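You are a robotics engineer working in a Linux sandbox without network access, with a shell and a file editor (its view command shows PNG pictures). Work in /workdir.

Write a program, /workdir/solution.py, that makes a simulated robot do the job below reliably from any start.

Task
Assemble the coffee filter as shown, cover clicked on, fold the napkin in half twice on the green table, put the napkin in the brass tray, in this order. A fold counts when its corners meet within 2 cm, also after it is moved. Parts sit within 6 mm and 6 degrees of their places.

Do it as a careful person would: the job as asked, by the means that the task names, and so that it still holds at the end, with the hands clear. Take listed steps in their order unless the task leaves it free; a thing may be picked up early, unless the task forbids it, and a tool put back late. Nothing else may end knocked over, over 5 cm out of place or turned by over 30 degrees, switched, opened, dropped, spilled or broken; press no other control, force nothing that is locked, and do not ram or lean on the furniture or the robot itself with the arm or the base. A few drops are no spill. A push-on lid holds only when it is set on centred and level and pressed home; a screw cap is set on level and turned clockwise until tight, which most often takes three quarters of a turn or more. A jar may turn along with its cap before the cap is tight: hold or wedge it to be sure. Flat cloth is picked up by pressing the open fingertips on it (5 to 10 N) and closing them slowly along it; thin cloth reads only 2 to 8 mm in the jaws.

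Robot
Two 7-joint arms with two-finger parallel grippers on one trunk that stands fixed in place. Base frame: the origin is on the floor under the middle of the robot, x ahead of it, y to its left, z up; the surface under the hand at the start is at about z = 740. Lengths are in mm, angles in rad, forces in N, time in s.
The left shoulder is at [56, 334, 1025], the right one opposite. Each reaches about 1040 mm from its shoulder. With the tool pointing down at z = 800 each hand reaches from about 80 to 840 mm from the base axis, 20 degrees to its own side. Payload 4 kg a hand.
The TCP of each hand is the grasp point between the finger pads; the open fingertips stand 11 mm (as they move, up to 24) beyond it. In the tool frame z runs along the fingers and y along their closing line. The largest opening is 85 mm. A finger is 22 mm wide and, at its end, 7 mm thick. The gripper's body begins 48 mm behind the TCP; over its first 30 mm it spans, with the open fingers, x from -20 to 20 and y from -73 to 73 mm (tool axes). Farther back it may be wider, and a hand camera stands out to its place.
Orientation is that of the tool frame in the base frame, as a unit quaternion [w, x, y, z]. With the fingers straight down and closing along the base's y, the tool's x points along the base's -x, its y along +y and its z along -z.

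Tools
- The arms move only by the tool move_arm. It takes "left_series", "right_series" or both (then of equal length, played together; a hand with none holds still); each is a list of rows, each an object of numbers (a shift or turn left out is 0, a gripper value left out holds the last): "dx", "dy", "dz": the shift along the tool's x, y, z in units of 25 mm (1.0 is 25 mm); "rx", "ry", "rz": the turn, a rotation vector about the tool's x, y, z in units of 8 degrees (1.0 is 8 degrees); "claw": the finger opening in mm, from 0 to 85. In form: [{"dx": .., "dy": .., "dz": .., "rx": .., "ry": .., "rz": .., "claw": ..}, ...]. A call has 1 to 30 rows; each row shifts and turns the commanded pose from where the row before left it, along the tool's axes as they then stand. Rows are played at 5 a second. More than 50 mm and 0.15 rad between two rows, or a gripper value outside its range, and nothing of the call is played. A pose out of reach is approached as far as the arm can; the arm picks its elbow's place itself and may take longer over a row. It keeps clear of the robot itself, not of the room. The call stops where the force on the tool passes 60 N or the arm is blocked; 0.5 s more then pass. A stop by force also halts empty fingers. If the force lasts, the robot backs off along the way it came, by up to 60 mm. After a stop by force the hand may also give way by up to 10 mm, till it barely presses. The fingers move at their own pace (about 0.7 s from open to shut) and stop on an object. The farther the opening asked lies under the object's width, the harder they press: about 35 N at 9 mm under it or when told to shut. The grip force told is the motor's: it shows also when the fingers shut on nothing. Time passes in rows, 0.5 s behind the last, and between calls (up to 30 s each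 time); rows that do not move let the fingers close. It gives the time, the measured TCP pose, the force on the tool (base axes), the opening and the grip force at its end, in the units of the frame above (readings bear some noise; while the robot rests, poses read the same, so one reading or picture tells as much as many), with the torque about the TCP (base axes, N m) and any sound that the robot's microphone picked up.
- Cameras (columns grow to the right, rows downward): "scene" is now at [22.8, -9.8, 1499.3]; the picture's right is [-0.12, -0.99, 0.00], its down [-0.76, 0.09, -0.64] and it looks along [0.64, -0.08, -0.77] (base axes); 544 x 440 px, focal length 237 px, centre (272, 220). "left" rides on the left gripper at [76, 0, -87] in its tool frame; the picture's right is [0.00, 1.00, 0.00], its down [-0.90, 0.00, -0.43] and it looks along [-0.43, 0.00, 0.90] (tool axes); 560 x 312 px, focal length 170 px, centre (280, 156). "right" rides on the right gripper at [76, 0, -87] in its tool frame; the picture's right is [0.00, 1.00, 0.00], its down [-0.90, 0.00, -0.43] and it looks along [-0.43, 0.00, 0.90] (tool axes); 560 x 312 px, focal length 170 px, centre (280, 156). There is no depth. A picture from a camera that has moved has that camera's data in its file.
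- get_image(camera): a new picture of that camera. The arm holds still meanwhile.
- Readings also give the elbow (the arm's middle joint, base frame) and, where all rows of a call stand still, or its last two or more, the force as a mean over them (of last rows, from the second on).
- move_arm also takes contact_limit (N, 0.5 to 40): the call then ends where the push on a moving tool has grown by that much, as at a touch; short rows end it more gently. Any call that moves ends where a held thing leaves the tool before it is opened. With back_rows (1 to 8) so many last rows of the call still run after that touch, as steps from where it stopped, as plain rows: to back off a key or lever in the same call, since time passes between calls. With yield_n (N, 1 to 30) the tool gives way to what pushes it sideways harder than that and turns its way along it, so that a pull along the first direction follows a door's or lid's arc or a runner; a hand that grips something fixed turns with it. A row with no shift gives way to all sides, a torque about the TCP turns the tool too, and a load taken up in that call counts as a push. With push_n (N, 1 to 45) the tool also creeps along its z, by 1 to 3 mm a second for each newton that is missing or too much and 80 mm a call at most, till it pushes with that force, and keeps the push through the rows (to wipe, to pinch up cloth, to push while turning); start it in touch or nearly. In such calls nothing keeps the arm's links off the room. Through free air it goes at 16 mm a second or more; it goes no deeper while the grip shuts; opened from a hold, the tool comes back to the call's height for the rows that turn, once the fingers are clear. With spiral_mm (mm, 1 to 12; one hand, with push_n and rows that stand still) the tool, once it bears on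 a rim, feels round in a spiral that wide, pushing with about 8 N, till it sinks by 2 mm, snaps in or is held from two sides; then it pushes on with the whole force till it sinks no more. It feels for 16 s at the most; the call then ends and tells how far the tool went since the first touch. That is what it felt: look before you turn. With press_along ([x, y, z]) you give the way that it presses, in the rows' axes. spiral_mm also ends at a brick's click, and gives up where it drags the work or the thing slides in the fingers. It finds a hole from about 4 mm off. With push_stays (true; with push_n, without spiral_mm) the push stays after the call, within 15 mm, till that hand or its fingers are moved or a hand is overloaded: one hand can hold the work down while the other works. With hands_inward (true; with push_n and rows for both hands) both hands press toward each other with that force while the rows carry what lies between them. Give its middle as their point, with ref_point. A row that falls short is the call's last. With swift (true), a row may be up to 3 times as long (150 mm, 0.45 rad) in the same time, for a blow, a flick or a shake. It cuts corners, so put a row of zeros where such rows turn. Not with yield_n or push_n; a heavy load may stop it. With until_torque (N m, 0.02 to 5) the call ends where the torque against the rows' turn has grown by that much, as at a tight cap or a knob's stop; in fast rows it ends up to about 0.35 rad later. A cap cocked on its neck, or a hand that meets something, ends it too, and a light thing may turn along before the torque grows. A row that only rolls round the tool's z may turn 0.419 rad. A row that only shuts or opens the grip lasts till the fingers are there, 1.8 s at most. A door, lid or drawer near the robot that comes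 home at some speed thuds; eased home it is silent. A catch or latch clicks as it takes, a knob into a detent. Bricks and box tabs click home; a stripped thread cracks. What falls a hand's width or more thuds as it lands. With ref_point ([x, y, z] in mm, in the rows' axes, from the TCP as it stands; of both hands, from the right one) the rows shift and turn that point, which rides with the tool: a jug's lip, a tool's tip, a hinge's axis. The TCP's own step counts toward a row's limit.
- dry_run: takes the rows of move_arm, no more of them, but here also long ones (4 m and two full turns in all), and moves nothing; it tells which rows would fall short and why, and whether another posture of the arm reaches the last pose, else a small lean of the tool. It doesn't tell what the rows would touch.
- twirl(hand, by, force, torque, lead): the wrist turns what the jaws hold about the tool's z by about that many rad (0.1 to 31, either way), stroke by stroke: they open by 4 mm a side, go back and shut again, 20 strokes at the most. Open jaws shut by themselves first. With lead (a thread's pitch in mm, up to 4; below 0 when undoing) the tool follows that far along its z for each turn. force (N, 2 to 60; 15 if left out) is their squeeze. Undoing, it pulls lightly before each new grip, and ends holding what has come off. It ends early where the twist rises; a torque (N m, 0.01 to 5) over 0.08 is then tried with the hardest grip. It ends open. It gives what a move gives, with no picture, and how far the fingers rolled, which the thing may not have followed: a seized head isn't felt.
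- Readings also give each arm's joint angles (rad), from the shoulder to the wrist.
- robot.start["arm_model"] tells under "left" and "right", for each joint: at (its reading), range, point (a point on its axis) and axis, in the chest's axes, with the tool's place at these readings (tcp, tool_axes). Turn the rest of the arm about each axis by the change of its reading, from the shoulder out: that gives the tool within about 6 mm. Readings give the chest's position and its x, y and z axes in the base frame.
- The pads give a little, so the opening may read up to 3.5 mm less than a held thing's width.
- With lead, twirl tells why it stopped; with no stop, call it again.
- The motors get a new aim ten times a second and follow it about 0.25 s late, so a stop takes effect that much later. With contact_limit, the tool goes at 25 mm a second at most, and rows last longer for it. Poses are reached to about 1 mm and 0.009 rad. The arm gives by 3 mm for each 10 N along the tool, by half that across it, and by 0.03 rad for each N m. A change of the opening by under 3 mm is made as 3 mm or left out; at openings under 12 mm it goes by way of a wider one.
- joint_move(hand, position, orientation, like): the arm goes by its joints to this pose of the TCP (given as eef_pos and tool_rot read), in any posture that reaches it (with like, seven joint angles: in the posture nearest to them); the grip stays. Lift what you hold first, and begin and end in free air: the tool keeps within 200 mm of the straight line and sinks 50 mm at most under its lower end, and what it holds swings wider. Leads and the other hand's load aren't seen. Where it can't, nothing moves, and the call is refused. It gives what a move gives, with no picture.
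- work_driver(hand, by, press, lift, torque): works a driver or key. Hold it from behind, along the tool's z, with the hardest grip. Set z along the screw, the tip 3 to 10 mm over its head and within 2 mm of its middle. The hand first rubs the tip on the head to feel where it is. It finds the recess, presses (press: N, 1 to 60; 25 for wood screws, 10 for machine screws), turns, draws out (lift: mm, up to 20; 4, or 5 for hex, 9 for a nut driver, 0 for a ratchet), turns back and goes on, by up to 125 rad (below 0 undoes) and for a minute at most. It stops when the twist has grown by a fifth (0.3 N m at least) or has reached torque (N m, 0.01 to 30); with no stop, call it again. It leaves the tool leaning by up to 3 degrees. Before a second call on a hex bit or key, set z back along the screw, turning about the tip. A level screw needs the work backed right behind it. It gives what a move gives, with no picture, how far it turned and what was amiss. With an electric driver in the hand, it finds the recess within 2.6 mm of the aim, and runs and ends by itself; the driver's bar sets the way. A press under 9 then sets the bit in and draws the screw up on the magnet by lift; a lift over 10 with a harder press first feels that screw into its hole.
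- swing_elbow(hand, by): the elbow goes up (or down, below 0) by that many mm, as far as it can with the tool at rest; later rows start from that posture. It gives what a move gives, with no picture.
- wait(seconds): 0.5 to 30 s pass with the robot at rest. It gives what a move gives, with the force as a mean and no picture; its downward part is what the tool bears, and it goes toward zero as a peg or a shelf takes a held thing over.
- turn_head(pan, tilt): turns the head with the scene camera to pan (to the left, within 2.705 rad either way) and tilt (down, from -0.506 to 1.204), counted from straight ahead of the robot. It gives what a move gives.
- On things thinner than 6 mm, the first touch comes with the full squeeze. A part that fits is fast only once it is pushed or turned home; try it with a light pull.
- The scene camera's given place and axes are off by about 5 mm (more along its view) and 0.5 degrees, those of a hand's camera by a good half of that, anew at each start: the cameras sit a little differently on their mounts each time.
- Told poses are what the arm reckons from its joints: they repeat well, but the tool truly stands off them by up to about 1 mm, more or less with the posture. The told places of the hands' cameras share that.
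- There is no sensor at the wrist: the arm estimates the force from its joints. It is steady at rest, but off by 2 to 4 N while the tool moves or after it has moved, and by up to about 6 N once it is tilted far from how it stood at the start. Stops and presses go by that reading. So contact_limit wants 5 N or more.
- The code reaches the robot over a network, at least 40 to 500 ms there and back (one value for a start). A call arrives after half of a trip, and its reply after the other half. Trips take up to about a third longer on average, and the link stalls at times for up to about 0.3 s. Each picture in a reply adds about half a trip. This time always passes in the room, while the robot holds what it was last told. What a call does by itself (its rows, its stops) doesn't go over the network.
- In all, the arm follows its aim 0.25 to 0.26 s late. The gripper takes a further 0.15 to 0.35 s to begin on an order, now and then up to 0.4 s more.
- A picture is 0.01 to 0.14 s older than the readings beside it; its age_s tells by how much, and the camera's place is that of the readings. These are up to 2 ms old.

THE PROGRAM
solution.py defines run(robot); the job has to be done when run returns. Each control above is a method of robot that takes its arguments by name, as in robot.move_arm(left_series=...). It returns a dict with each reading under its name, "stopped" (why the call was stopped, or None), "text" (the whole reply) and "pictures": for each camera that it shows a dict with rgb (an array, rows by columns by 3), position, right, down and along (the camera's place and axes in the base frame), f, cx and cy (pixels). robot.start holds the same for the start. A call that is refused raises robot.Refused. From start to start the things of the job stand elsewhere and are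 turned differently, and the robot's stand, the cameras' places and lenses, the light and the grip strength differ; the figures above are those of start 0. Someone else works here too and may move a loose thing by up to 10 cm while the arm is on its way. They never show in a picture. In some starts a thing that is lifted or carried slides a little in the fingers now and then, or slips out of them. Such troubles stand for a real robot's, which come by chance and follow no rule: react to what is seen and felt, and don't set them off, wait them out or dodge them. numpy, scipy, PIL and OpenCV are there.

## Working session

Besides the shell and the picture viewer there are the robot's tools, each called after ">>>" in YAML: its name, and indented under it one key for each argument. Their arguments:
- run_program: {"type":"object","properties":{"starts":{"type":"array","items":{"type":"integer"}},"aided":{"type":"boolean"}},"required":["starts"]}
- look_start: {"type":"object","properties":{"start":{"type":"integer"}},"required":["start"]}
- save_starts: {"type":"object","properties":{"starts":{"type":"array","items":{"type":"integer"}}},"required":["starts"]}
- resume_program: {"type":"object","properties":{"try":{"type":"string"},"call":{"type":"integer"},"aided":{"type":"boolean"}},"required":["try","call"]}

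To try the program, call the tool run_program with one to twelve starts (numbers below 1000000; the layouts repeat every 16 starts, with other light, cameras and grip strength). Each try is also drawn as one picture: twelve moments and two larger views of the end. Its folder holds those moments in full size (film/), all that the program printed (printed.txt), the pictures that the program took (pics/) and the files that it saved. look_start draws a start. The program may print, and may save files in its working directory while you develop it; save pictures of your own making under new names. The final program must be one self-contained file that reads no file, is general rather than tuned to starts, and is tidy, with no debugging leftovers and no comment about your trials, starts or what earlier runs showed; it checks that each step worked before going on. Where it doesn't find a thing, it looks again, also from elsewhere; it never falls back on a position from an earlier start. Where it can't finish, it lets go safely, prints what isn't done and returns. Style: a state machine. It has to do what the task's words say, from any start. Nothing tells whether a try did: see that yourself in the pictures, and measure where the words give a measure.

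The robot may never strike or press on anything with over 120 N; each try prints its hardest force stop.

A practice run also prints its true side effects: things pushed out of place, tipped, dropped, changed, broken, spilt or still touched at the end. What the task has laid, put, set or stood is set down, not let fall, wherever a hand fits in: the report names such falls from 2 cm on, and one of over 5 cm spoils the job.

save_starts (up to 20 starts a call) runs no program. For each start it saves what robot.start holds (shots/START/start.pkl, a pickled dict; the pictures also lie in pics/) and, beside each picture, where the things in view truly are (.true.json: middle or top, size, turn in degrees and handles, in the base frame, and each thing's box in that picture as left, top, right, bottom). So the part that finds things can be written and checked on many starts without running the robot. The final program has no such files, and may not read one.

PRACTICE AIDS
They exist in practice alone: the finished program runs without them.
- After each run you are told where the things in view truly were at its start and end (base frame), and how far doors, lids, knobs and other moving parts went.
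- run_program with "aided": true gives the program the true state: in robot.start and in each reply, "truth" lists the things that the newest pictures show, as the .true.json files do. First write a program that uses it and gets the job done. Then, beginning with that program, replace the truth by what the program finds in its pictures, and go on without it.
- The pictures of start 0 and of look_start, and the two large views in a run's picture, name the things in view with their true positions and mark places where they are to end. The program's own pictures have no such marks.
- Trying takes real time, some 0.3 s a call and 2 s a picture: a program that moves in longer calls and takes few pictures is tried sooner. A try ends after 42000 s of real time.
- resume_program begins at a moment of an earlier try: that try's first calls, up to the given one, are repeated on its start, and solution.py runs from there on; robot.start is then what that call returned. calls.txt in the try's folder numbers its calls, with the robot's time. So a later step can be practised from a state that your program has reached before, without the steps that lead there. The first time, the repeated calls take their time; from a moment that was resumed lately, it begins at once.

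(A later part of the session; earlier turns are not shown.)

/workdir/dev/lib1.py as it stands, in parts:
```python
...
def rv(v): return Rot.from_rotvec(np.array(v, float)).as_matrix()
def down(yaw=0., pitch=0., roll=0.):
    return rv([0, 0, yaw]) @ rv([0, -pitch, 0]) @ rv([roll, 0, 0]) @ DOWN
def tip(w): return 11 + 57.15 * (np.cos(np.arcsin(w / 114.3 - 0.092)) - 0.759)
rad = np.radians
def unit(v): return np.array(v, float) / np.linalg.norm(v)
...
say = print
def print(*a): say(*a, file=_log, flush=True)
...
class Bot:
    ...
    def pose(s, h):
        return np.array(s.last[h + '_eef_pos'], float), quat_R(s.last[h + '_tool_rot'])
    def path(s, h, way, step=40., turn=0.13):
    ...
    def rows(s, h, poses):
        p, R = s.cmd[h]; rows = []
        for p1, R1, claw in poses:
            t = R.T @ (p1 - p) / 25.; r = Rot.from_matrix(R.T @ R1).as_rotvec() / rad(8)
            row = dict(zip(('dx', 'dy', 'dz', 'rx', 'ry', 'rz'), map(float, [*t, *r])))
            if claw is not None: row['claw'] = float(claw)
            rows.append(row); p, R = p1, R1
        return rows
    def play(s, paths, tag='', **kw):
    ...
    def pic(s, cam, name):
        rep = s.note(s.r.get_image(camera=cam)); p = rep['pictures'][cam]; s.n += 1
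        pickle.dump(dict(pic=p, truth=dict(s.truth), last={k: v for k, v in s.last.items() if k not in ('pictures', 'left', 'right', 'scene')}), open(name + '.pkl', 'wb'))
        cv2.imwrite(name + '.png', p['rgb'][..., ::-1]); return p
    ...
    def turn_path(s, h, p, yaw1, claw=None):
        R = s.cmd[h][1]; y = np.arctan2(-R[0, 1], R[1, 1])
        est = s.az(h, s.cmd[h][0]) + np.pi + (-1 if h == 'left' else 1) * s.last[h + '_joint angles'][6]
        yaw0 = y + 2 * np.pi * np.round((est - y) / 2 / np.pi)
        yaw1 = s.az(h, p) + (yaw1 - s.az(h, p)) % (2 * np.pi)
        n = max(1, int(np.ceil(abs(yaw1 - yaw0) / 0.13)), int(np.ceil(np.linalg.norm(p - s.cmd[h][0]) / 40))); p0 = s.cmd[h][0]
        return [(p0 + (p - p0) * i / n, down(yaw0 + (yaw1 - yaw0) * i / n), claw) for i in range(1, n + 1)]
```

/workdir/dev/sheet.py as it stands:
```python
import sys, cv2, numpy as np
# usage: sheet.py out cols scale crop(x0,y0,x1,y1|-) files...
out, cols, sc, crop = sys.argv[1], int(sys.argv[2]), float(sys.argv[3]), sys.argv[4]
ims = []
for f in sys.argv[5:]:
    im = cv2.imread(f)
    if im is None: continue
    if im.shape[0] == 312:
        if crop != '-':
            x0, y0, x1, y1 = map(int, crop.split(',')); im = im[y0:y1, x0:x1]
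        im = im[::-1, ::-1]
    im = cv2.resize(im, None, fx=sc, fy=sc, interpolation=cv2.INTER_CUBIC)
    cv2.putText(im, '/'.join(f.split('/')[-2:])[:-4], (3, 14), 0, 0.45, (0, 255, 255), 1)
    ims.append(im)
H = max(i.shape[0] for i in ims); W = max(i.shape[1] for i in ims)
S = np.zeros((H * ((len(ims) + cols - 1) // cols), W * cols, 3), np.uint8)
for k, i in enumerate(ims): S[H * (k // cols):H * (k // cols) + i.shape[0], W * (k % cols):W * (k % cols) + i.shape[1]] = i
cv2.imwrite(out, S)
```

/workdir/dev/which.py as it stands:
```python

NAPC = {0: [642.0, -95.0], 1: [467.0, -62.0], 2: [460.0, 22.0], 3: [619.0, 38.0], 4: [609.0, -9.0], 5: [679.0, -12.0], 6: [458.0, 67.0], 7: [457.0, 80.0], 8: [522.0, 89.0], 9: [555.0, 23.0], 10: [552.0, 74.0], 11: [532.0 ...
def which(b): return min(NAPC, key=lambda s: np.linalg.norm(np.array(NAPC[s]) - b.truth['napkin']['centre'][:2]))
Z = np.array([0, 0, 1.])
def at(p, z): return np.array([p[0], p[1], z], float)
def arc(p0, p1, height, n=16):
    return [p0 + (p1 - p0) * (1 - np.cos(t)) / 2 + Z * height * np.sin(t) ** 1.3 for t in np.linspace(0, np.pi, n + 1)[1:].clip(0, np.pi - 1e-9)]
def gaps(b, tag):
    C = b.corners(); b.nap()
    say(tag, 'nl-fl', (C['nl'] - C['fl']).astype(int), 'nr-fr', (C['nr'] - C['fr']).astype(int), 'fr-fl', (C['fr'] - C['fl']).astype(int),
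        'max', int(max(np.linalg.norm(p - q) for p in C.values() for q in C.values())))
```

View /tmp/a.png

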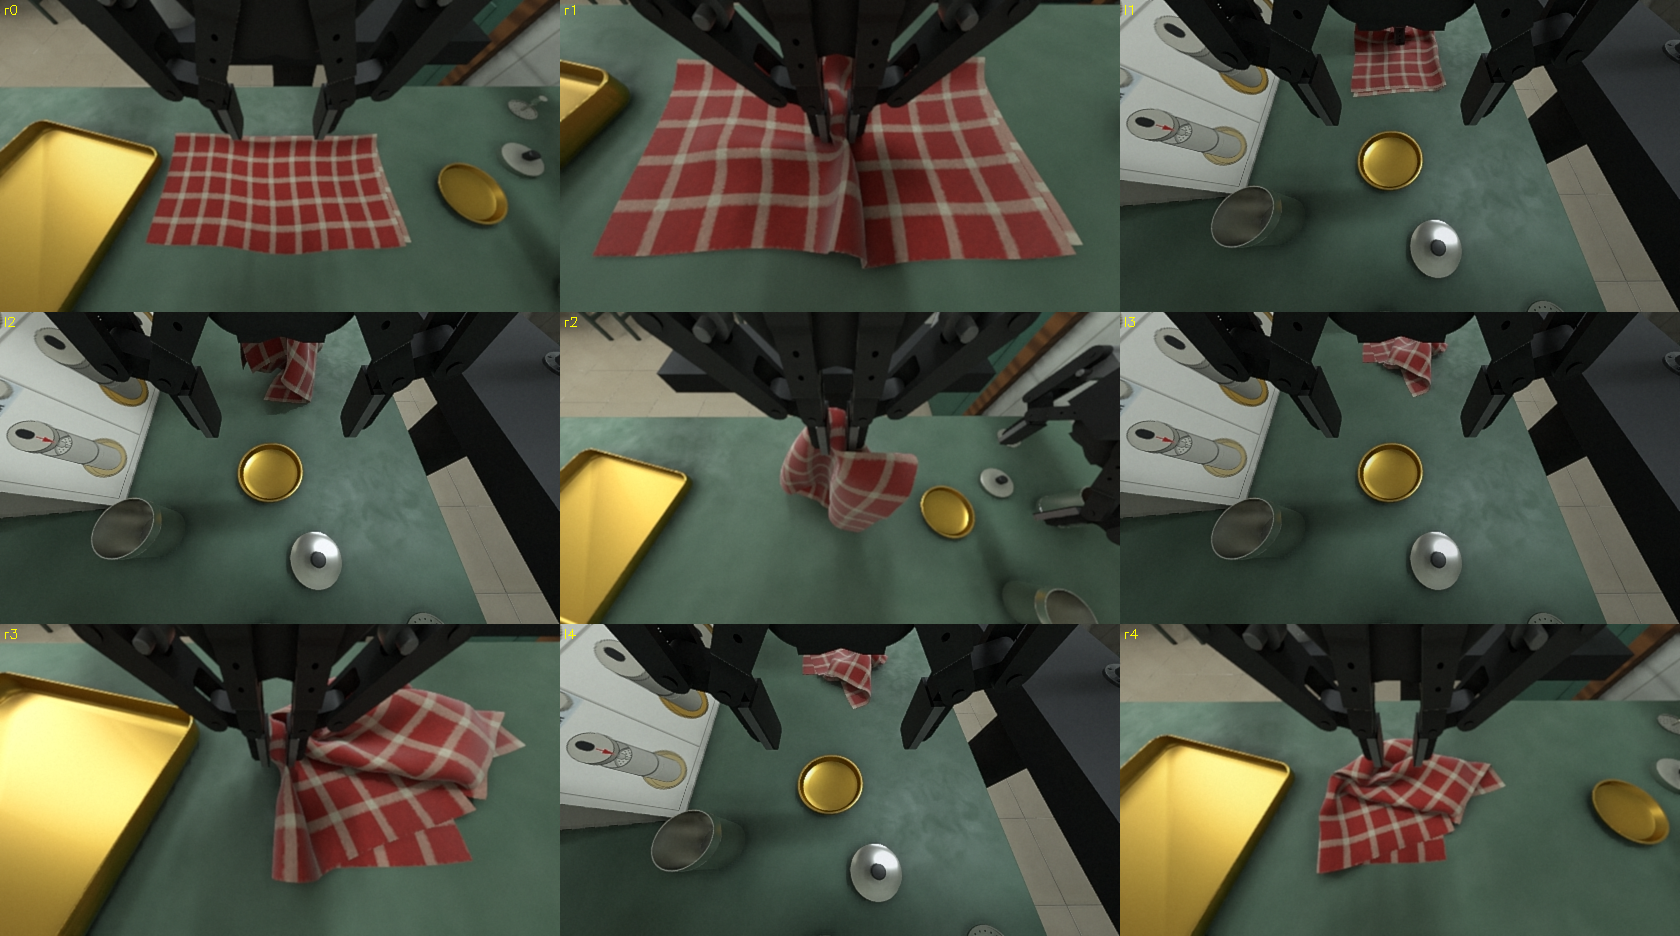

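```bash
cd /workdir
cat > dev/e10.py <<'E'
TR = {9: (460, -294), 11: (555, -387), 12: (434, -329), 13: (605, -447)}
VAR = {11: dict(w0=56, push=8, inn=14, inf=14), 13: dict(w0=72, push=10, inn=14, inf=14), 9: dict(w0=44, push=10, inn=14, inf=14), 12: dict(w0=56, push=14, inn=14, inf=8)}
H = ('left', 'right')
def pinch(b, g, W0, push=8, lay=2):
    z0 = 740 + 2 * lay + tip(W0)
    b.play({h: b.path(h, [(at(g[h], z0 + 12),), (at(g[h], z0 + 5),), (at(g[h], z0 + 1.5),)]) for h in g}, 'down')
    ws = [W0] * 3 + list(np.linspace(W0, 13, int((W0 - 13) / 5.5) + 2)[1:]) + [0]
    b.play({h: [(*b.cmd[h], w) for w in ws] for h in g}, 'pinch', push_n=push)
    for h in g: b.cmd[h] = (at(b.cmd[h][0], b.pose(h)[0][2] - 4.5), b.cmd[h][1])
def run(robot):
    b = Bot(robot); b.pic('scene', 's')
    st = min(TR, key=lambda s: np.linalg.norm(np.array(TR[s]) - b.truth['brass tray']['centre'][:2])); V = VAR[st]; say(V)
    own = lambda: np.array(b.truth['napkin']['own_corners'])
    O = own(); L = (O[0] + O[3]) / 2; Rr = (O[1] + O[2]) / 2
    v = unit(at(L - Rr, 0)); u = np.cross(v, Z); a = np.arctan2(u[1], u[0])
    e = (L + Rr) / 2; m = e - u * 83; W0 = V['w0']
    g = dict(left=e - u * (163 - V['inn']), right=e - u * (V['inf'] - 4))
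    def rel(tag):
        p, R = b.pose('right'); t = p + R[:, 2] * 24.5; o = (own() - t) @ np.array([u, v, Z]).T
        say(f"{tag:5}", [(b.last[h + '_grip_width'], round(b.last[h + '_grip_force'])) for h in H], o.round().astype(int).tolist(), b.truth['napkin']['top_z'])
    b.play({'left': b.turn_path('left', at(g['left'] - u * 40 + v * 60, 880), a, W0), 'right': b.turn_path('right', at(g['right'] + u * 40 - v * 60, 880), a + np.pi, W0)}, 'turn')
    b.play({h: b.path(h, [(at(g[h], 850),)]) for h in H}, 'to')
    b.pic('right', 'r0'); b.pic('left', 'l0')
    pinch(b, g, W0, V['push'])
    b.pic('left', 'l1'); b.pic('right', 'r1'); rel('pinch')
    s0 = v * 70
    b.play({h: b.path(h, [(at(g[h], 800),), (at(g[h], 945),), (at(g[h] + s0, 955),)], 25) for h in H}, 'lift')
    for h in H: b.cmd[h] = (b.pose(h)[0], b.cmd[h][1])
    b.pic('scene', 's2'); b.pic('left', 'l2'); b.pic('right', 'r2'); rel('hang')
    b.play({h: b.path(h, [(at(g[h] + s0 - v * s, 764.5 + z),) for s, z in [(10, 160), (45, 135), (185, 18), (200, 16)]], 20) for h in H}, 'lay')
    b.pic('left', 'l3'); b.pic('right', 'r3'); rel('laid')
    b.play({h: [(*b.cmd[h], 24)] for h in H}, 'open')
    b.play({h: b.path(h, [(b.cmd[h][0] + Z * 40,), (b.cmd[h][0] + Z * 100 + v * 80,)], 25) for h in H}, 'up')
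    b.pic('left', 'l4'); b.pic('right', 'r4'); rel('done'); O = own()
    say('max', int(max(np.linalg.norm(p - q) for p in O for q in O)), b.truth['napkin']['corners'], b.truth['napkin']['lies_open'])
E
cat dev/lib1.py dev/which.py dev/e10.py > solution.py
```

```text
(no output)
```

>>> resume_program:
  try: "009_start11"
  call: 19
  aided: true

```text
start 11: the program ran to its end; ended at 54 s after 20 calls; force stops 0; side effects: none; picture: runs/011_start11/film.png
truly, at the start (base frame, mm): drip saucer middle [534.0, 221.0, 746.0], turned -116.0 degrees; filter pot middle [665.0, 299.0, 770.0], turned 151.0 degrees; coffee chamber middle [536.0, 412.0, 773.0], turned -111.0 degrees; plunger middle [376.0, 403.0, 756.0], turned 156.0 degrees; filter cover middle [481.0, 330.0, 752.0], turned 94.0 degrees; napkin middle [532.0, -63.0, 740.0], its own corners [[359.0, 118.0, 741.0], [355.0, -225.0, 741.0], [696.0, -237.0, 741.0], [701.0, 107.0, 741.0]], 100% lying open; green table top [662.0, -50.0, 740.0], turned -90.0 degrees; tray top [555.0, -387.0, 744.0], turned -105.0 degrees; leaflet middle [835.0, 66.0, 873.0], turned -86.0 degrees; brass tray middle [555.0, -387.0, 751.0], turned -105.0 degrees; coffee beaker middle [830.0, -300.0, 775.0], turned 90.0 degrees
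truly, at the end (base frame, mm): drip saucer middle [534.0, 221.0, 746.0], turned -116.0 degrees; filter pot middle [665.0, 299.0, 770.0], turned 151.0 degrees; coffee chamber middle [536.0, 412.0, 773.0], turned -111.0 degrees; plunger middle [376.0, 403.0, 756.0], turned 156.0 degrees; filter cover middle [481.0, 330.0, 752.0], turned 94.0 degrees; napkin middle [529.0, -34.0, 757.0], its own corners [[608.0, 37.0, 741.0], [610.0, -52.0, 741.0], [626.0, -52.0, 741.0], [611.0, 24.0, 742.0]], 20% lying open; green table top [662.0, -50.0, 740.0], turned -90.0 degrees; tray top [555.0, -387.0, 744.0], turned -105.0 degrees; leaflet middle [835.0, 66.0, 873.0], turned -86.0 degrees; brass tray middle [555.0, -387.0, 751.0], turned -105.0 degrees; coffee beaker middle [830.0, -300.0, 775.0], turned 90.0 degrees
{'w0': 56, 'push': 8, 'inn': 14, 'inf': 14}
pinch [(8.7, 11), (7.8, 11)] [[2, 150, -1], [8, -147, -1], [12, -152, 0], [14, 127, 0]] 760.0
hang  [(4.0, 2), (3.7, 3)] [[13, 87, -106], [11, -74, -106], [20, -81, -106], [22, 65, -106]] 863.0
laid  [(4.0, 2), (3.1, 3)] [[16, 38, -145], [15, -34, -145], [29, -29, -145], [25, 24, -132]] 903.0
done  [(23.9, 0), (24.5, 0)] [[17, 30, -200], [19, -59, -200], [35, -59, -200], [20, 17, -199]] 815.0
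max 90 [[443.0, 41.0, 745.0], [463.0, -94.0, 741.0], [618.0, -72.0, 752.0], [608.0, 37.0, 741.0]] 0.2
```

```bash
cd /workdir; cd runs/$(ls runs | tail -1); grep -v NAP log.txt | cut -c1-170; python3 ../../dev/sheet.py /tmp/a.png 3 0.9 - l0.png l1.png r1.png l2.png r2.png l3.png r3.png l4.png r4.png
```

```text
#2 36.5 turn left at [411.4   3.3 880.1] err [-0.5  0.5  0.1] 0.3deg F [3.4, 0.3, -0.7] w 56.1 g 0.0
#2 36.5 turn right at [ 630.  -117.4  879.7] err [-0.2  1.  -0.3] 0.5deg F [-1.1, -1.6, -0.1] w 56.1 g 0.1
#3 38.1 to left at [450.8 -56.4 850.4] err [-0.7  1.   0.4] 0.3deg F [1.7, -1.3, 1.3] w 56.1 g 0.1
#3 38.1 to right at [589.5 -57.4 849.4] err [-1.   0.8 -0.6] 0.6deg F [0.7, -1.7, -0.7] w 56.1 g 0.0
#6 39.9 down left at [450.7 -56.5 765.8] err [-0.8  0.9  0.2] 0.2deg F [2.1, -2.4, 1.7] w 56.1 g 0.1
#6 39.9 down right at [589.3 -56.9 764.7] err [-1.2  1.3 -0.9] 0.5deg F [0.1, -1.2, 0.6] w 56.1 g 0.0
#7 44.0 pinch left at [452.9 -57.4 765.8] err [ 1.4 -0.   0.2] 0.6deg F [2.5, -2.3, 8.1] w 8.7 g 11.4
#7 44.0 pinch right at [590.6 -55.6 766.7] err [0.1 2.6 1.1] 0.4deg F [-0.4, -0.3, 8.2] w 7.8 g 10.9
#10 46.0 lift left at [450.7 -56.4 858.3] err [ -1.2 -69.  -96.7] 0.4deg F [3.4, -3.0, -0.9] w 4.0 g 1.8
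#10 46.0 lift right at [589.4 -57.6 871.2] err [ -1.5 -69.4 -83.8] 0.3deg F [-1.6, -1.3, -2.6] w 3.7 g 2.8
    | left hand out of reach, approached as far as the arm can: row 5 (row 5: the arm would meet the other arm; shor
#14 48.5 lay left at [451.8 -27.  889.9] err [  1.1 160.4 109.4] 0.4deg F [4.6, -4.0, -0.8] w 4.0 g 1.9
#14 48.5 lay right at [590.5 -12.8 910.7] err [  0.8 175.4 130.2] 0.4deg F [-3.1, -1.6, -1.3] w 3.1 g 2.7
    | left hand out of reach, approached as far as the arm can: row 3 (row 3: the arm would meet the other arm; shor
#17 50.1 open left at [451.  -27.3 889.7] err [  0.3 160.1 109.2] 0.3deg F [2.3, -2.7, -0.9] w 23.9 g 0.1
#17 50.1 open right at [591.2 -13.4 911. ] err [  1.5 174.8 130.5] 0.4deg F [-1.1, -1.6, -1.1] w 24.5 g 0.1
#18 53.9 up left at [451.  -21.1 931.8] err [-0.2 86.3 51.3] 0.3deg F [2.7, -1.5, -0.2] w 23.9 g 0.0
#18 53.9 up right at [591.3   6.9 965.9] err [  1.1 115.1  85.4] 0.5deg F [-1.6, -1.7, -1.3] w 24.5 g 0.1
    | left hand out of reach, approached as far as the arm can: row 3 (row 3: the arm would meet the other arm; shor
```

View /tmp/a.png

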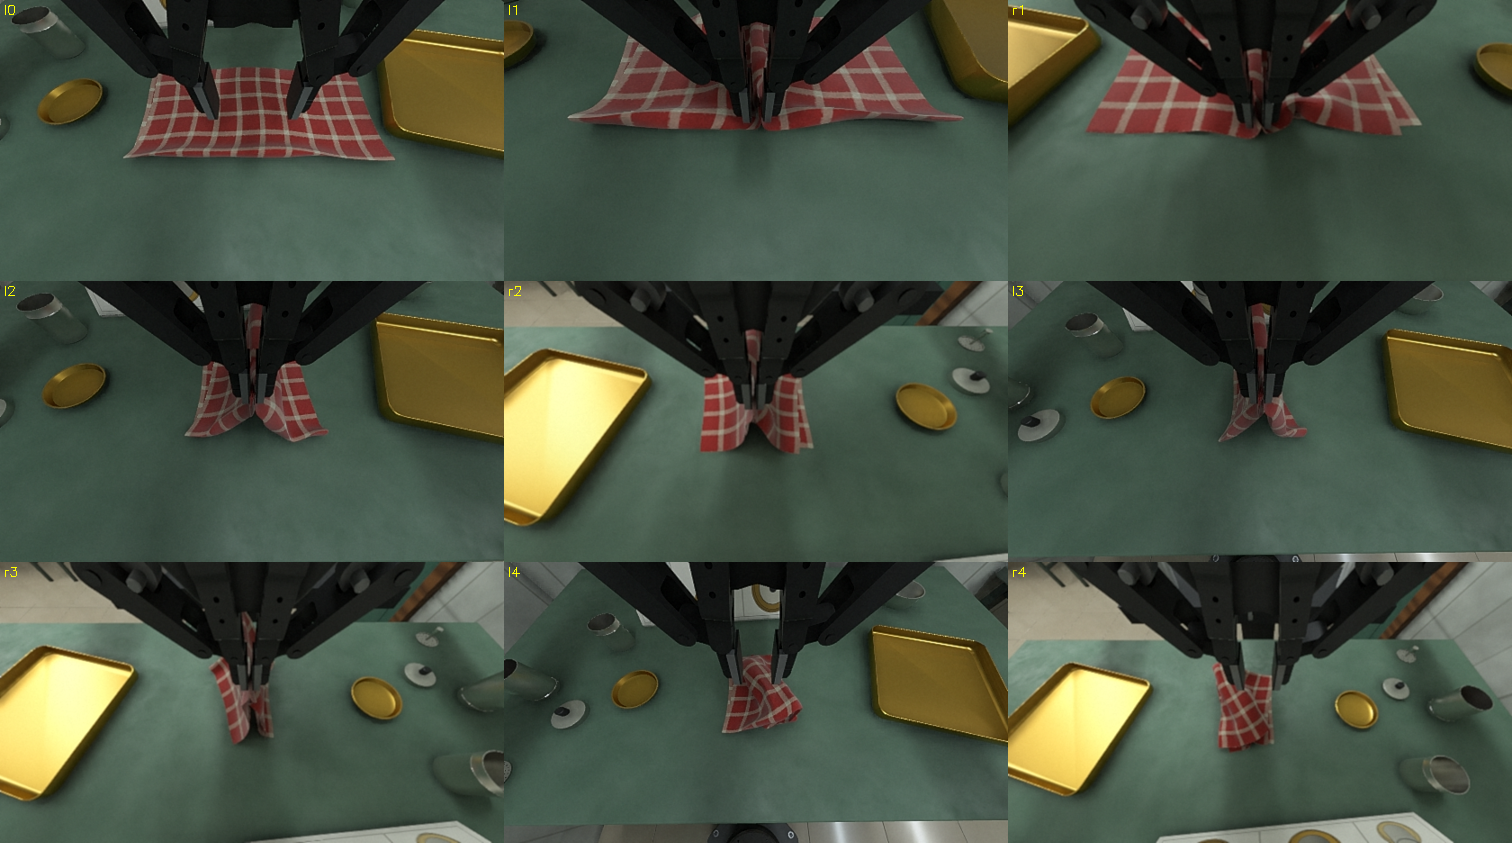

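```bash
cd /workdir
cat > dev/e11.py <<'E'
H = ('left', 'right')
def run(robot):
    b = Bot(robot); first = True
    b.play({'left': b.path('left', [(np.array([480, 200, 900.]),)]), 'right': b.path('right', [(np.array([480, -200, 900.]),)])})
    b.play({'left': b.turn_path('left', np.array([480, 200, 900.]), rad(180)), 'right': b.turn_path('right', np.array([480, -200, 900.]), rad(180))})
    for near in H:
        far = 'right' if near == 'left' else 'left'
        for xn in (290, 370, 450):
            line = []
            for yc in (-95, 0, 90):
                for a in (-10, 10):
                    res = ''
                    for tau in (0, 6, 12):
                        u = np.array([np.cos(rad(a)), np.sin(rad(a)), 0]); v = np.cross(Z, u)
                        g = {near: np.array([xn, yc, 0]) + 14 * u, far: np.array([xn, yc, 0]) + 153 * u}
                        yaw = {near: rad(a) + (0 if near == 'left' else 2 * np.pi), far: rad(a + 180)}
                        P = {}
                        for h in H:
                            R = down(yaw[h]) @ rv([0, -rad(tau), 0])
                            o = -R[:, 2] * 24.5; sgn = 1 if h == 'left' else -1
                            P[h] = [(at(g[h] + v * sgn * 150, 880), down((np.pi + yaw[h]) / 2), None), (at(g[h] + v * sgn * 80, 880), R, None)]
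                            P[h] += [(at(g[h] + v * s, 740 + z) + o, R, None) for s, z in [(0, 90), (0, 0), (0, 180), (70, 190), (25, 135), (-130, 16), (-130, 60)]]
                        t = robot.dry_run(**{h + '_series': b.rows(h, P[h]) for h in H})['text']
                        if first: say(t[:600], R[:, 2], R[:, 0]); first = False
                        print(near, xn, yc, a, tau, t[:400])
                        res += 'o' if 'other arm' in t else 'x' if 'short' in t or 'reach:' in t else '.'
                    line.append(res)
            say(near, xn, line)
E
cat dev/lib1.py dev/which.py dev/e11.py > solution.py
```

```text
(no output)
```

>>> run_program:
  starts: [11]
  aided: true

```text
start 11: the program ran to its end; ended at 22 s after 110 calls; force stops 0; side effects: none; picture: runs/012_start11/film.png
truly, at the start (base frame, mm): drip saucer middle [534.0, 221.0, 746.0], turned -116.0 degrees; filter pot middle [665.0, 299.0, 770.0], turned 151.0 degrees; coffee chamber middle [536.0, 412.0, 773.0], turned -111.0 degrees; plunger middle [376.0, 403.0, 756.0], turned 156.0 degrees; filter cover middle [481.0, 330.0, 752.0], turned 94.0 degrees; napkin middle [532.0, -63.0, 740.0], its own corners [[359.0, 118.0, 741.0], [355.0, -225.0, 741.0], [696.0, -237.0, 741.0], [701.0, 107.0, 741.0]], 100% lying open; green table top [662.0, -50.0, 740.0], turned -90.0 degrees; tray top [555.0, -387.0, 744.0], turned -105.0 degrees; leaflet middle [835.0, 66.0, 873.0], turned -86.0 degrees; brass tray middle [555.0, -387.0, 751.0], turned -105.0 degrees; coffee beaker middle [830.0, -300.0, 775.0], turned 90.0 degrees
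truly, at the end (base frame, mm): drip saucer middle [534.0, 221.0, 746.0], turned -116.0 degrees; filter pot middle [665.0, 299.0, 770.0], turned 151.0 degrees; coffee chamber middle [536.0, 412.0, 773.0], turned -111.0 degrees; plunger middle [376.0, 403.0, 756.0], turned 156.0 degrees; filter cover middle [481.0, 330.0, 752.0], turned 94.0 degrees; napkin middle [532.0, -63.0, 740.0], its own corners [[359.0, 118.0, 741.0], [355.0, -225.0, 741.0], [696.0, -237.0, 741.0], [701.0, 107.0, 741.0]], 100% lying open; green table top [662.0, -50.0, 740.0], turned -90.0 degrees; tray top [555.0, -387.0, 744.0], turned -105.0 degrees; brass tray middle [555.0, -387.0, 751.0], turned -105.0 degrees; leaflet middle [835.0, 66.0, 873.0], turned -86.0 degrees; cooling bowl middle [820.0, -420.0, 759.0], turned 90.0 degrees
every row is in reach [ 0.  0. -1.] [ 0.98480775 -0.17364818  0.        ]
left 290 ['...', '...', '...', '...', '...', '...']
left 370 ['...', 'ooo', '...', 'oo.', '..x', 'oox']
left 450 ['oo.', 'ooo', 'o.x', 'oxx', 'xox', 'ooo']
right 290 ['.xx', '..x', '...', '...', '...', '...']
right 370 ['.xx', '.xx', '...', '...', '...', '...']
right 450 ['oxx', 'xxx', '.xx', '.xx', '...', '...']
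```

```bash
cd /workdir; grep -E "^(left|right) (450|370)" runs/012_start11/log.txt | grep -v "every row" | cut -c1-260 | head -40; python3 -c "
import pickle
d=pickle.load(open('shots/11/start.pkl','rb'))
import pprint
m=d['arm_model']
for h in ('left','right'):
    print(h, {k:v for k,v in m[h].items() if k!='joints'} if isinstance(m[h],dict) else '')
    for j in m[h]['joints']: print(j)
"
```

```text
left 370 -95 10 0 left hand would fall short: row 5, 6 (row 5: the arm would meet the other arm; short by 60.0 mm and 0.0 rad; no clear posture reaches the last pose from here; it does with the tool turned by [0.052, -0.262, 0.0] rad about the base axes)
left 370 -95 10 6 left hand would fall short: row 5, 6 (row 5: the arm would meet the other arm; short by 17.0 mm and 0.0 rad; another posture of the arm reaches the last pose)
left 370 -95 10 12 left hand would fall short: row 5, 6 (row 5: the arm would meet the other arm; short by 7.0 mm and 0.0 rad; another posture of the arm reaches the last pose)
left 370 0 10 0 left hand would fall short: row 5, 6 (row 5: the arm would meet the other arm; short by 82.0 mm and 0.0 rad; another posture of the arm reaches the last pose)
left 370 0 10 6 left hand would fall short: row 5, 6 (row 5: the arm would meet the other arm; short by 28.0 mm and 0.0 rad; another posture of the arm reaches the last pose)
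left 370 90 -10 12 right hand would fall short: row 6 (row 6: joint 4 at its end (1 is at the shoulder); short by 9.0 mm and 0.0 rad; another posture of the arm reaches the last pose)
left 370 90 10 0 left hand would fall short: row 5, 6 (row 5: the arm would meet the other arm; short by 82.0 mm and 0.0 rad; another posture of the arm reaches the last pose)
left 370 90 10 6 left hand would fall short: row 8 (row 8: the arm would meet the other arm; short by 175.0 mm and 0.0 rad; another posture of the arm reaches the last pose)
left 370 90 10 12 right hand would fall short: row 6, 7 (row 6: joint 4, 6 at its end (1 is at the shoulder); short by 71.0 mm and 0.0 rad; another posture of the arm reaches the last pose)
left 450 -95 -10 0 left hand would fall short: row 5, 6 (row 5: the arm would meet the other arm; short by 70.0 mm and 0.0 rad; no clear posture reaches the last pose from here; it does with the tool turned by [-0.087, -0.524, 0.0] rad about the base axes)
left 450 -95 -10 6 left hand would fall short: row 5, 6 (row 5: the arm would meet the other arm; short by 25.0 mm and 0.0 rad; no clear posture reaches the last pose from here; it does with the tool turned by [0.157, -0.209, 0.017] rad about the base axes)
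left 450 -95 10 0 left hand would fall short: row 3 (row 3: the arm would meet the other arm; short by 12.0 mm and 0.0 rad; no clear posture reaches the last pose from here; it does with the tool turned by [0.087, -0.524, 0.0] rad about the base axes)
left 450 -95 10 6 left hand would fall short: row 3, 5, 6 (row 3: the arm would meet the other arm; short by 12.0 mm and 0.0 rad; no clear posture reaches the last pose from here; it does with the tool turned by [0.087, -0.524, 0.0] rad about the base axes)
left 450 -95 10 12 left hand would fall short: row 3, 5, 6 (row 3: the arm would meet the other arm; short by 28.0 mm and 0.0 rad; no clear posture reaches the last pose from here; it does with the tool turned by [0.052, -0.262, 0.0] rad about the base axes)
left 450 0 -10 0 left hand would fall short: row 5, 6 (row 5: the arm would meet the other arm; short by 27.0 mm and 0.0 rad; another posture of the arm reaches the last pose)
left 450 0 -10 12 right hand would fall short: row 6 (row 6: joint 4, 6 at its end (1 is at the shoulder); short by 31.0 mm and 0.0 rad; another posture of the arm reaches the last pose)
left 450 0 10 0 left hand would fall short: row 3 (row 3: the arm would meet the other arm; short by 12.0 mm and 0.0 rad; no clear posture reaches the last pose from here; it does with the tool turned by [-0.262, -0.052, 0.0] rad about the base axes)
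left 450 0 10 6 right hand would fall short: row 6 (row 6: joint 4 at its end (1 is at the shoulder); short by 24.0 mm and 0.0 rad; another posture of the arm reaches the last pose)
left 450 0 10 12 right hand would fall short: row 5, 6, 7 (row 5: joint 4, 6 at its end (1 is at the shoulder); short by 23.0 mm and 0.0 rad; another posture of the arm reaches the last pose)
left 450 90 -10 0 right hand would fall short: row 6 (row 6: joint 4 at its end (1 is at the shoulder); short by 30.0 mm and 0.0 rad; another posture of the arm reaches the last pose)
left 450 90 -10 6 left hand would fall short: row 8, 9 (row 8: the arm would meet the other arm; short by 137.0 mm and 0.0 rad; another posture of the arm reaches the last pose)
left 450 90 -10 12 right hand would fall short: row 5, 6, 7 (row 5: joint 4 at its end (1 is at the shoulder); short by 58.0 mm and 0.0 rad; another posture of the arm reaches the last pose)
left 450 90 10 0 right hand would fall short: row 5, 6, 7 (row 5: the arm would meet the other arm; short by 21.0 mm and 0.0 rad; another posture of the arm reaches the last pose)
left 450 90 10 6 left hand would fall short: row 8 (row 8: the arm would meet the other arm; short by 125.0 mm and 0.0 rad; another posture of the arm reaches the last pose)
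left 450 90 10 12 left hand would fall short: row 8, 9 (row 8: the arm would meet the other arm; short by 84.0 mm and 0.0 rad; another posture of the arm reaches the last pose)
right 370 -95 -10 6 left hand would fall short: row 8, 9 (row 8: joint 4 at its end (1 is at the shoulder); short by 37.0 mm and 0.0 rad; no clear posture reaches the last pose from here)
right 370 -95 -10 12 left hand would fall short: row 8, 9 (row 8: joint 4 at its end (1 is at the shoulder); short by 107.0 mm and 0.0 rad; no clear posture reaches the last pose from here)
right 370 -95 10 6 left hand would fall short: row 9 (row 9: joint 4 at its end (1 is at the shoulder); short by 12.0 mm and 0.0 rad; no clear posture reaches the last pose from here; it does with the tool turned by [-0.506, -0.087, 0.052] rad about the base a
right 370 -95 10 12 left hand would fall short: row 8, 9 (row 8: joint 4 at its end (1 is at the shoulder); short by 33.0 mm and 0.0 rad; no clear posture reaches the last pose from here; it does with the tool turned by [-0.506, -0.087, 0.105] rad about the ba
right 450 -95 -10 0 left hand would fall short: row 5, 8, 9 (row 5: the arm would meet the other arm; short by 23.0 mm and 0.0 rad; no clear posture reaches the last pose from here)
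right 450 -95 -10 6 left hand would fall short: row 3, 5, 6, 7, 8, 9 (row 3: joint 4 at its end (1 is at the shoulder); short by 22.0 mm and 0.0 rad; no clear posture reaches the last pose from here)
right 450 -95 -10 12 left hand would fall short: row 2, 3, 4, 5, 6, 7, 8, 9 (row 2: joint 4 at its end (1 is at the shoulder); short by 7.0 mm and 0.017 rad; no clear posture reaches the last pose from here)
right 450 -95 10 0 left hand would fall short: row 8, 9 (row 8: joint 4 at its end (1 is at the shoulder); short by 62.0 mm and 0.0 rad; no clear posture reaches the last pose from here; it does with the tool turned by [-0.524, -0.087, 0.0] rad about the base 
right 450 -95 10 6 left hand would fall short: row 8, 9 (row 8: joint 4 at its end (1 is at the shoulder); short by 111.0 mm and 0.0 rad; no clear posture reaches the last pose from here; it does with the tool turned by [-0.506, -0.087, 0.052] rad about the ba
right 450 -95 10 12 left hand would fall short: row 5, 8, 9 (row 5: joint 4 at its end (1 is at the shoulder); short by 66.0 mm and 0.0 rad; no clear posture reaches the last pose from here; it does with the tool turned by [-0.297, -0.419, 0.07] rad about the 
right 450 0 -10 6 left hand would fall short: row 8, 9 (row 8: joint 4 at its end (1 is at the shoulder); short by 10.0 mm and 0.0 rad; no clear posture reaches the last pose from here; it does with the tool turned by [-0.209, -0.157, 0.017] rad about the base
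right 450 0 -10 12 left hand would fall short: row 5, 6, 8, 9 (row 5: joint 4, 6 at its end (1 is at the shoulder); short by 23.0 mm and 0.0 rad; no clear posture reaches the last pose from here; it does with the tool turned by [-0.419, -0.297, 0.07] rad about
right 450 0 10 6 left hand would fall short: row 9 (row 9: joint 4 at its end (1 is at the shoulder); short by 11.0 mm and 0.0 rad; no clear posture reaches the last pose from here; it does with the tool turned by [-0.157, -0.209, 0.017] rad about the base axe
right 450 0 10 12 left hand would fall short: row 8, 9 (row 8: joint 4 at its end (1 is at the shoulder); short by 48.0 mm and 0.0 rad; no clear posture reaches the last pose from here; it does with the tool turned by [-0.14, -0.209, 0.035] rad about the base 
left {'at': [0.15272, 0.54908, 0.77545, 1.43292, -0.38711, 1.31493, -2.49477], 'range': [[-3.05433, 3.05433], [-2.19911, 2.19911], [-3.05433, 3.05433], [0.03491, 2.53073], [-3.05433, 3.05433], [-2.04204, 2.04204], [-3.05433, 3.05433]], 'point': [[60.0, 330.0, -128.4], [60.8, 335.3, 0.0], [170.3, 324.9, 179.5], [281.9, 303.1, 356.6], [446.0, 419.5, 301.7], [528.0, 481.0, 275.1], [528.2, 481.0, 107.6]], 'axis': [[0.0, 0.0, -1.0], [0.1522, 0.9884, 0.0], [0.5158, -0.0794, 0.853], [-0.4815, 0.7967, 0.3653], [0.7728, 0.5826, -0.2519], [-0.602, 0.7985, 0.0], [0.001, 0.0007, -1.0]], 'slides': [False, False, False, False, False, False, False], 'tcp': [528.4, 481.1, -34.4], 'tool_axes': [[-1.0, 0.0008, -0.001], [0.0008, 1.0, 0.0007], [0.001, 0.0007, -1.0]]}Traceback (most recent call last):
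  File "<string>", line 8, in <module>
    for j in m[h]['joints']: print(j)
             ~~~~^^^^^^^^^^
KeyError: 'joints'
```

```bash
cd /workdir; cat > dev/e11.py <<'E'
import re
H = ('left', 'right')
def run(robot):
    b = Bot(robot)
    b.play({'left': b.path('left', [(np.array([480, 200, 900.]),)]), 'right': b.path('right', [(np.array([480, -200, 900.]),)])})
    b.play({'left': b.turn_path('left', np.array([480, 200, 900.]), rad(180)), 'right': b.turn_path('right', np.array([480, -200, 900.]), rad(180))})
    for near in H:
        far = 'right' if near == 'left' else 'left'; d = 1 if near == 'left' else -1
        for xn in (290, 370, 445):
            line = []
            for yc in (-95, 0, 90):
                for a in (-10, 0, 10):
                    res = ''
                    for ro in (10, 20):
                        u = np.array([np.cos(rad(a)), np.sin(rad(a)), 0]); v = np.cross(Z, u)
                        g = {near: np.array([xn, yc, 0]) + 14 * u, far: np.array([xn, yc, 0]) + 153 * u}
                        yaw = {near: rad(a) + (0 if near == 'left' else 2 * np.pi), far: rad(a + 180)}
                        P = {}
                        for h in H:
                            sgn = 1 if h == 'left' else -1
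                            R = down(yaw[h]); R2 = rv(-sgn * rad(ro) * u) @ R
                            P[h] = [(at(g[h] + v * sgn * 150, 880), down((np.pi + yaw[h]) / 2), None), (at(g[h] + v * sgn * 80, 880), R, None)]
                            P[h] += [(at(g[h] + v * s * d, 740 + z) - Q[:, 2] * 24.5, Q, None) for s, z, Q in [(0, 40, R), (0, 0, R), (0, 60, R2), (0, 170, R2), (30, 170, R2), (-15, 135, R2), (-170, 16, R2), (-170, 70, R2)]]
                        t = robot.dry_run(**{h + '_series': b.rows(h, P[h]) for h in H})['text']
                        print(near, xn, yc, a, ro, t[:400]); m = re.search(r'\(row (\d+)', t)
                        res += '..' if not m else m.group(1)[-1] + ('o' if 'other arm' in t else 'x')
                    line.append(res)
            say(near, xn, ' '.join(line))
E
cat dev/lib1.py dev/which.py dev/e11.py > solution.py
```

```text
(no output)
```

>>> run_program:
  starts: [11]
  aided: true

```text
start 11: the program ran to its end; ended at 22 s after 110 calls; force stops 0; side effects: none; picture: runs/013_start11/film.png
truly, at the start (base frame, mm): drip saucer middle [534.0, 221.0, 746.0], turned -116.0 degrees; filter pot middle [665.0, 299.0, 770.0], turned 151.0 degrees; coffee chamber middle [536.0, 412.0, 773.0], turned -111.0 degrees; plunger middle [376.0, 403.0, 756.0], turned 156.0 degrees; filter cover middle [481.0, 330.0, 752.0], turned 94.0 degrees; napkin middle [532.0, -63.0, 740.0], its own corners [[359.0, 118.0, 741.0], [355.0, -225.0, 741.0], [696.0, -237.0, 741.0], [701.0, 107.0, 741.0]], 100% lying open; green table top [662.0, -50.0, 740.0], turned -90.0 degrees; tray top [555.0, -387.0, 744.0], turned -105.0 degrees; leaflet middle [835.0, 66.0, 873.0], turned -86.0 degrees; brass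 tray middle [555.0, -387.0, 751.0], turned -105.0 degrees; coffee beaker middle [830.0, -300.0, 775.0], turned 90.0 degrees
truly, at the end (base frame, mm): drip saucer middle [534.0, 221.0, 746.0], turned -116.0 degrees; filter pot middle [665.0, 299.0, 770.0], turned 151.0 degrees; coffee chamber middle [536.0, 412.0, 773.0], turned -111.0 degrees; plunger middle [376.0, 403.0, 756.0], turned 156.0 degrees; filter cover middle [481.0, 330.0, 752.0], turned 94.0 degrees; napkin middle [532.0, -63.0, 740.0], its own corners [[359.0, 118.0, 741.0], [355.0, -225.0, 741.0], [696.0, -237.0, 741.0], [701.0, 107.0, 741.0]], 100% lying open; green table top [662.0, -50.0, 740.0], turned -90.0 degrees; tray top [555.0, -387.0, 744.0], turned -105.0 degrees; brass tray middle [555.0, -387.0, 751.0], turned -105.0 degrees; leaflet middle [835.0, 66.0, 873.0], turned -86.0 degrees; cooling bowl middle [820.0, -420.0, 759.0], turned 90.0 degrees
left 290 .... .... .... .... .... .... .... .... ....
left 370 .... .... .... .... .... .... .... .... ....
left 445 .... .... .... .... .... .... .... .... 3o3o
right 290 .... .... .... .... .... .... .... .... ....
right 370 .... .... .... .... .... .... .... .... ....
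right 445 .... .... .... .... .... .... .... .... ....
```

```bash
cd /workdir
python3 - <<'E'
s=open('/workdir/dev/e10.py').read()
i=s.index("    s0 = v * 70"); j=s.index("    b.pic('left', 'l4')")
s=s[:i]+'''    sg = dict(left=1, right=-1); R0 = {h: b.cmd[h][1] for h in H}; R2 = {h: rv(-sg[h] * rad(12) * u) @ R0[h] for h in H}
    def way(h, pts): return [(at(g[h] + v * s, 740 + z) - R2[h][:, 2] * 24.5, R2[h]) for s, z in pts]
    b.play({h: b.path(h, [(at(g[h], 790),)] + way(h, [(0, 70), (0, 175), (30, 180)]), 25) for h in H}, 'lift')
    for h in H: b.cmd[h] = (b.pose(h)[0], b.cmd[h][1])
    b.pic('scene', 's2'); b.pic('left', 'l2'); b.pic('right', 'r2'); rel('hang')
    b.play({h: b.path(h, way(h, [(20, 160), (-15, 135), (-155, 18), (-170, 16)]), 20) for h in H}, 'lay')
    b.pic('left', 'l3'); b.pic('right', 'r3'); rel('laid')
    b.play({h: [(*b.cmd[h], 24)] for h in H}, 'open')
    b.play({h: b.path(h, [(b.cmd[h][0] - R2[h][:, 2] * 40,)] + way(h, [(-90, 110)]), 25) for h in H}, 'up')
'''+s[j:]
open('/workdir/dev/e10.py','w').write(s)
E
cat dev/lib1.py dev/which.py dev/e10.py > solution.py
```

```text
(no output)
```

>>> resume_program:
  try: "009_start11"
  call: 19
  aided: true

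```text
start 11: the program ran to its end; ended at 56 s after 20 calls; force stops 0; side effects: none; picture: runs/014_start11/film.png
truly, at the start (base frame, mm): drip saucer middle [534.0, 221.0, 746.0], turned -116.0 degrees; filter pot middle [665.0, 299.0, 770.0], turned 151.0 degrees; coffee chamber middle [536.0, 412.0, 773.0], turned -111.0 degrees; plunger middle [376.0, 403.0, 756.0], turned 156.0 degrees; filter cover middle [481.0, 330.0, 752.0], turned 94.0 degrees; napkin middle [532.0, -63.0, 740.0], its own corners [[359.0, 118.0, 741.0], [355.0, -225.0, 741.0], [696.0, -237.0, 741.0], [701.0, 107.0, 741.0]], 100% lying open; green table top [662.0, -50.0, 740.0], turned -90.0 degrees; tray top [555.0, -387.0, 744.0], turned -105.0 degrees; leaflet middle [835.0, 66.0, 873.0], turned -86.0 degrees; brass tray middle [555.0, -387.0, 751.0], turned -105.0 degrees; coffee beaker middle [830.0, -300.0, 775.0], turned 90.0 degrees
truly, at the end (base frame, mm): drip saucer middle [534.0, 221.0, 746.0], turned -116.0 degrees; filter pot middle [665.0, 299.0, 770.0], turned 151.0 degrees; coffee chamber middle [536.0, 412.0, 773.0], turned -111.0 degrees; plunger middle [376.0, 403.0, 756.0], turned 156.0 degrees; filter cover middle [481.0, 330.0, 752.0], turned 94.0 degrees; napkin middle [514.0, -173.0, 747.0], its own corners [[589.0, -82.0, 742.0], [577.0, -82.0, 742.0], [591.0, -90.0, 741.0], [584.0, -112.0, 744.0]], 25% lying open; green table top [662.0, -50.0, 740.0], turned -90.0 degrees; tray top [555.0, -387.0, 744.0], turned -105.0 degrees; brass tray middle [555.0, -387.0, 751.0], turned -105.0 degrees; coffee beaker middle [830.0, -300.0, 775.0], turned 90.0 degrees; leaflet middle [835.0, 66.0, 873.0], turned -86.0 degrees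; cooling bowl middle [820.0, -420.0, 759.0], turned 90.0 degrees
{'w0': 56, 'push': 8, 'inn': 14, 'inf': 14}
pinch [(8.7, 18), (3.1, 20)] [[1, 151, -1], [10, -147, -1], [14, -152, 0], [8, 137, 0]] 763.0
hang  [(3.1, 7), (3.1, 20)] [[6, 15, -153], [-4, 10, -156], [5, 7, -156], [-15, 46, -104]] 941.0
laid  [(3.1, 7), (3.1, 20)] [[-1, 147, -14], [-13, 147, -14], [2, 139, -15], [0, 114, -11]] 782.0
done  [(24.5, 0), (24.5, 0)] [[-3, 67, -109], [-15, 67, -109], [-1, 59, -110], [-8, 37, -107]] 781.0
max 30 [[423.0, -99.0, 741.0], [438.0, -236.0, 764.0], [608.0, -246.0, 756.0], [589.0, -82.0, 742.0]] 0.25
```

```bash
cd /workdir; cd runs/$(ls runs | tail -1); grep "|" log.txt | cut -c1-170; python3 ../../dev/sheet.py /tmp/a.png 3 0.9 - l2.png l3.png l4.png r2.png r3.png r4.png
```

```text
(no output)
```

View /tmp/a.png

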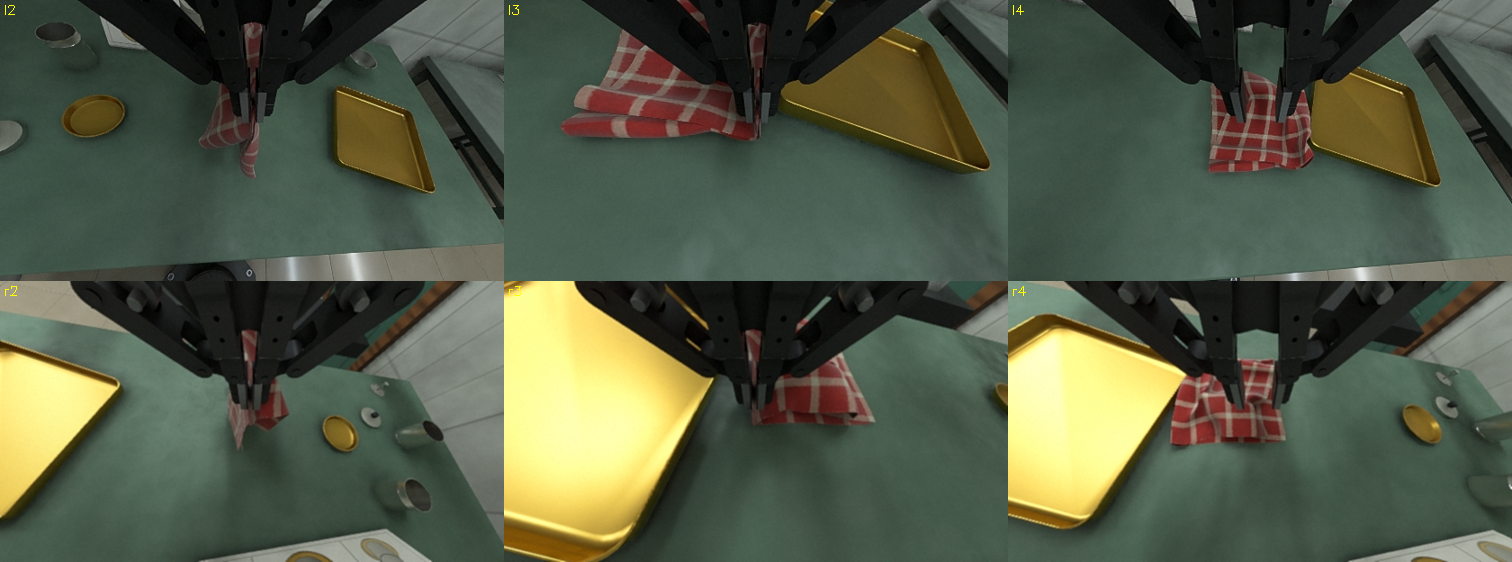

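```bash
cd /workdir/runs/014_start11; python3 ../../dev/sheet.py /tmp/a.png 3 2.2 160,40,400,220 r1.png r2.png r3.png l1.png l2.png r4.png; ls film; python3 -c "
import cv2; print(cv2.imread('film/'+sorted(__import__('os').listdir('film'))[5]).shape)"
```

```text
00_33s.png
01_33s.png
02_33s.png
03_38s.png
04_38s.png
05_44s.png
06_44s.png
07_48s.png
08_48s.png
09_54s.png
10_54s.png
11_56s.png
(400, 640, 3)
```

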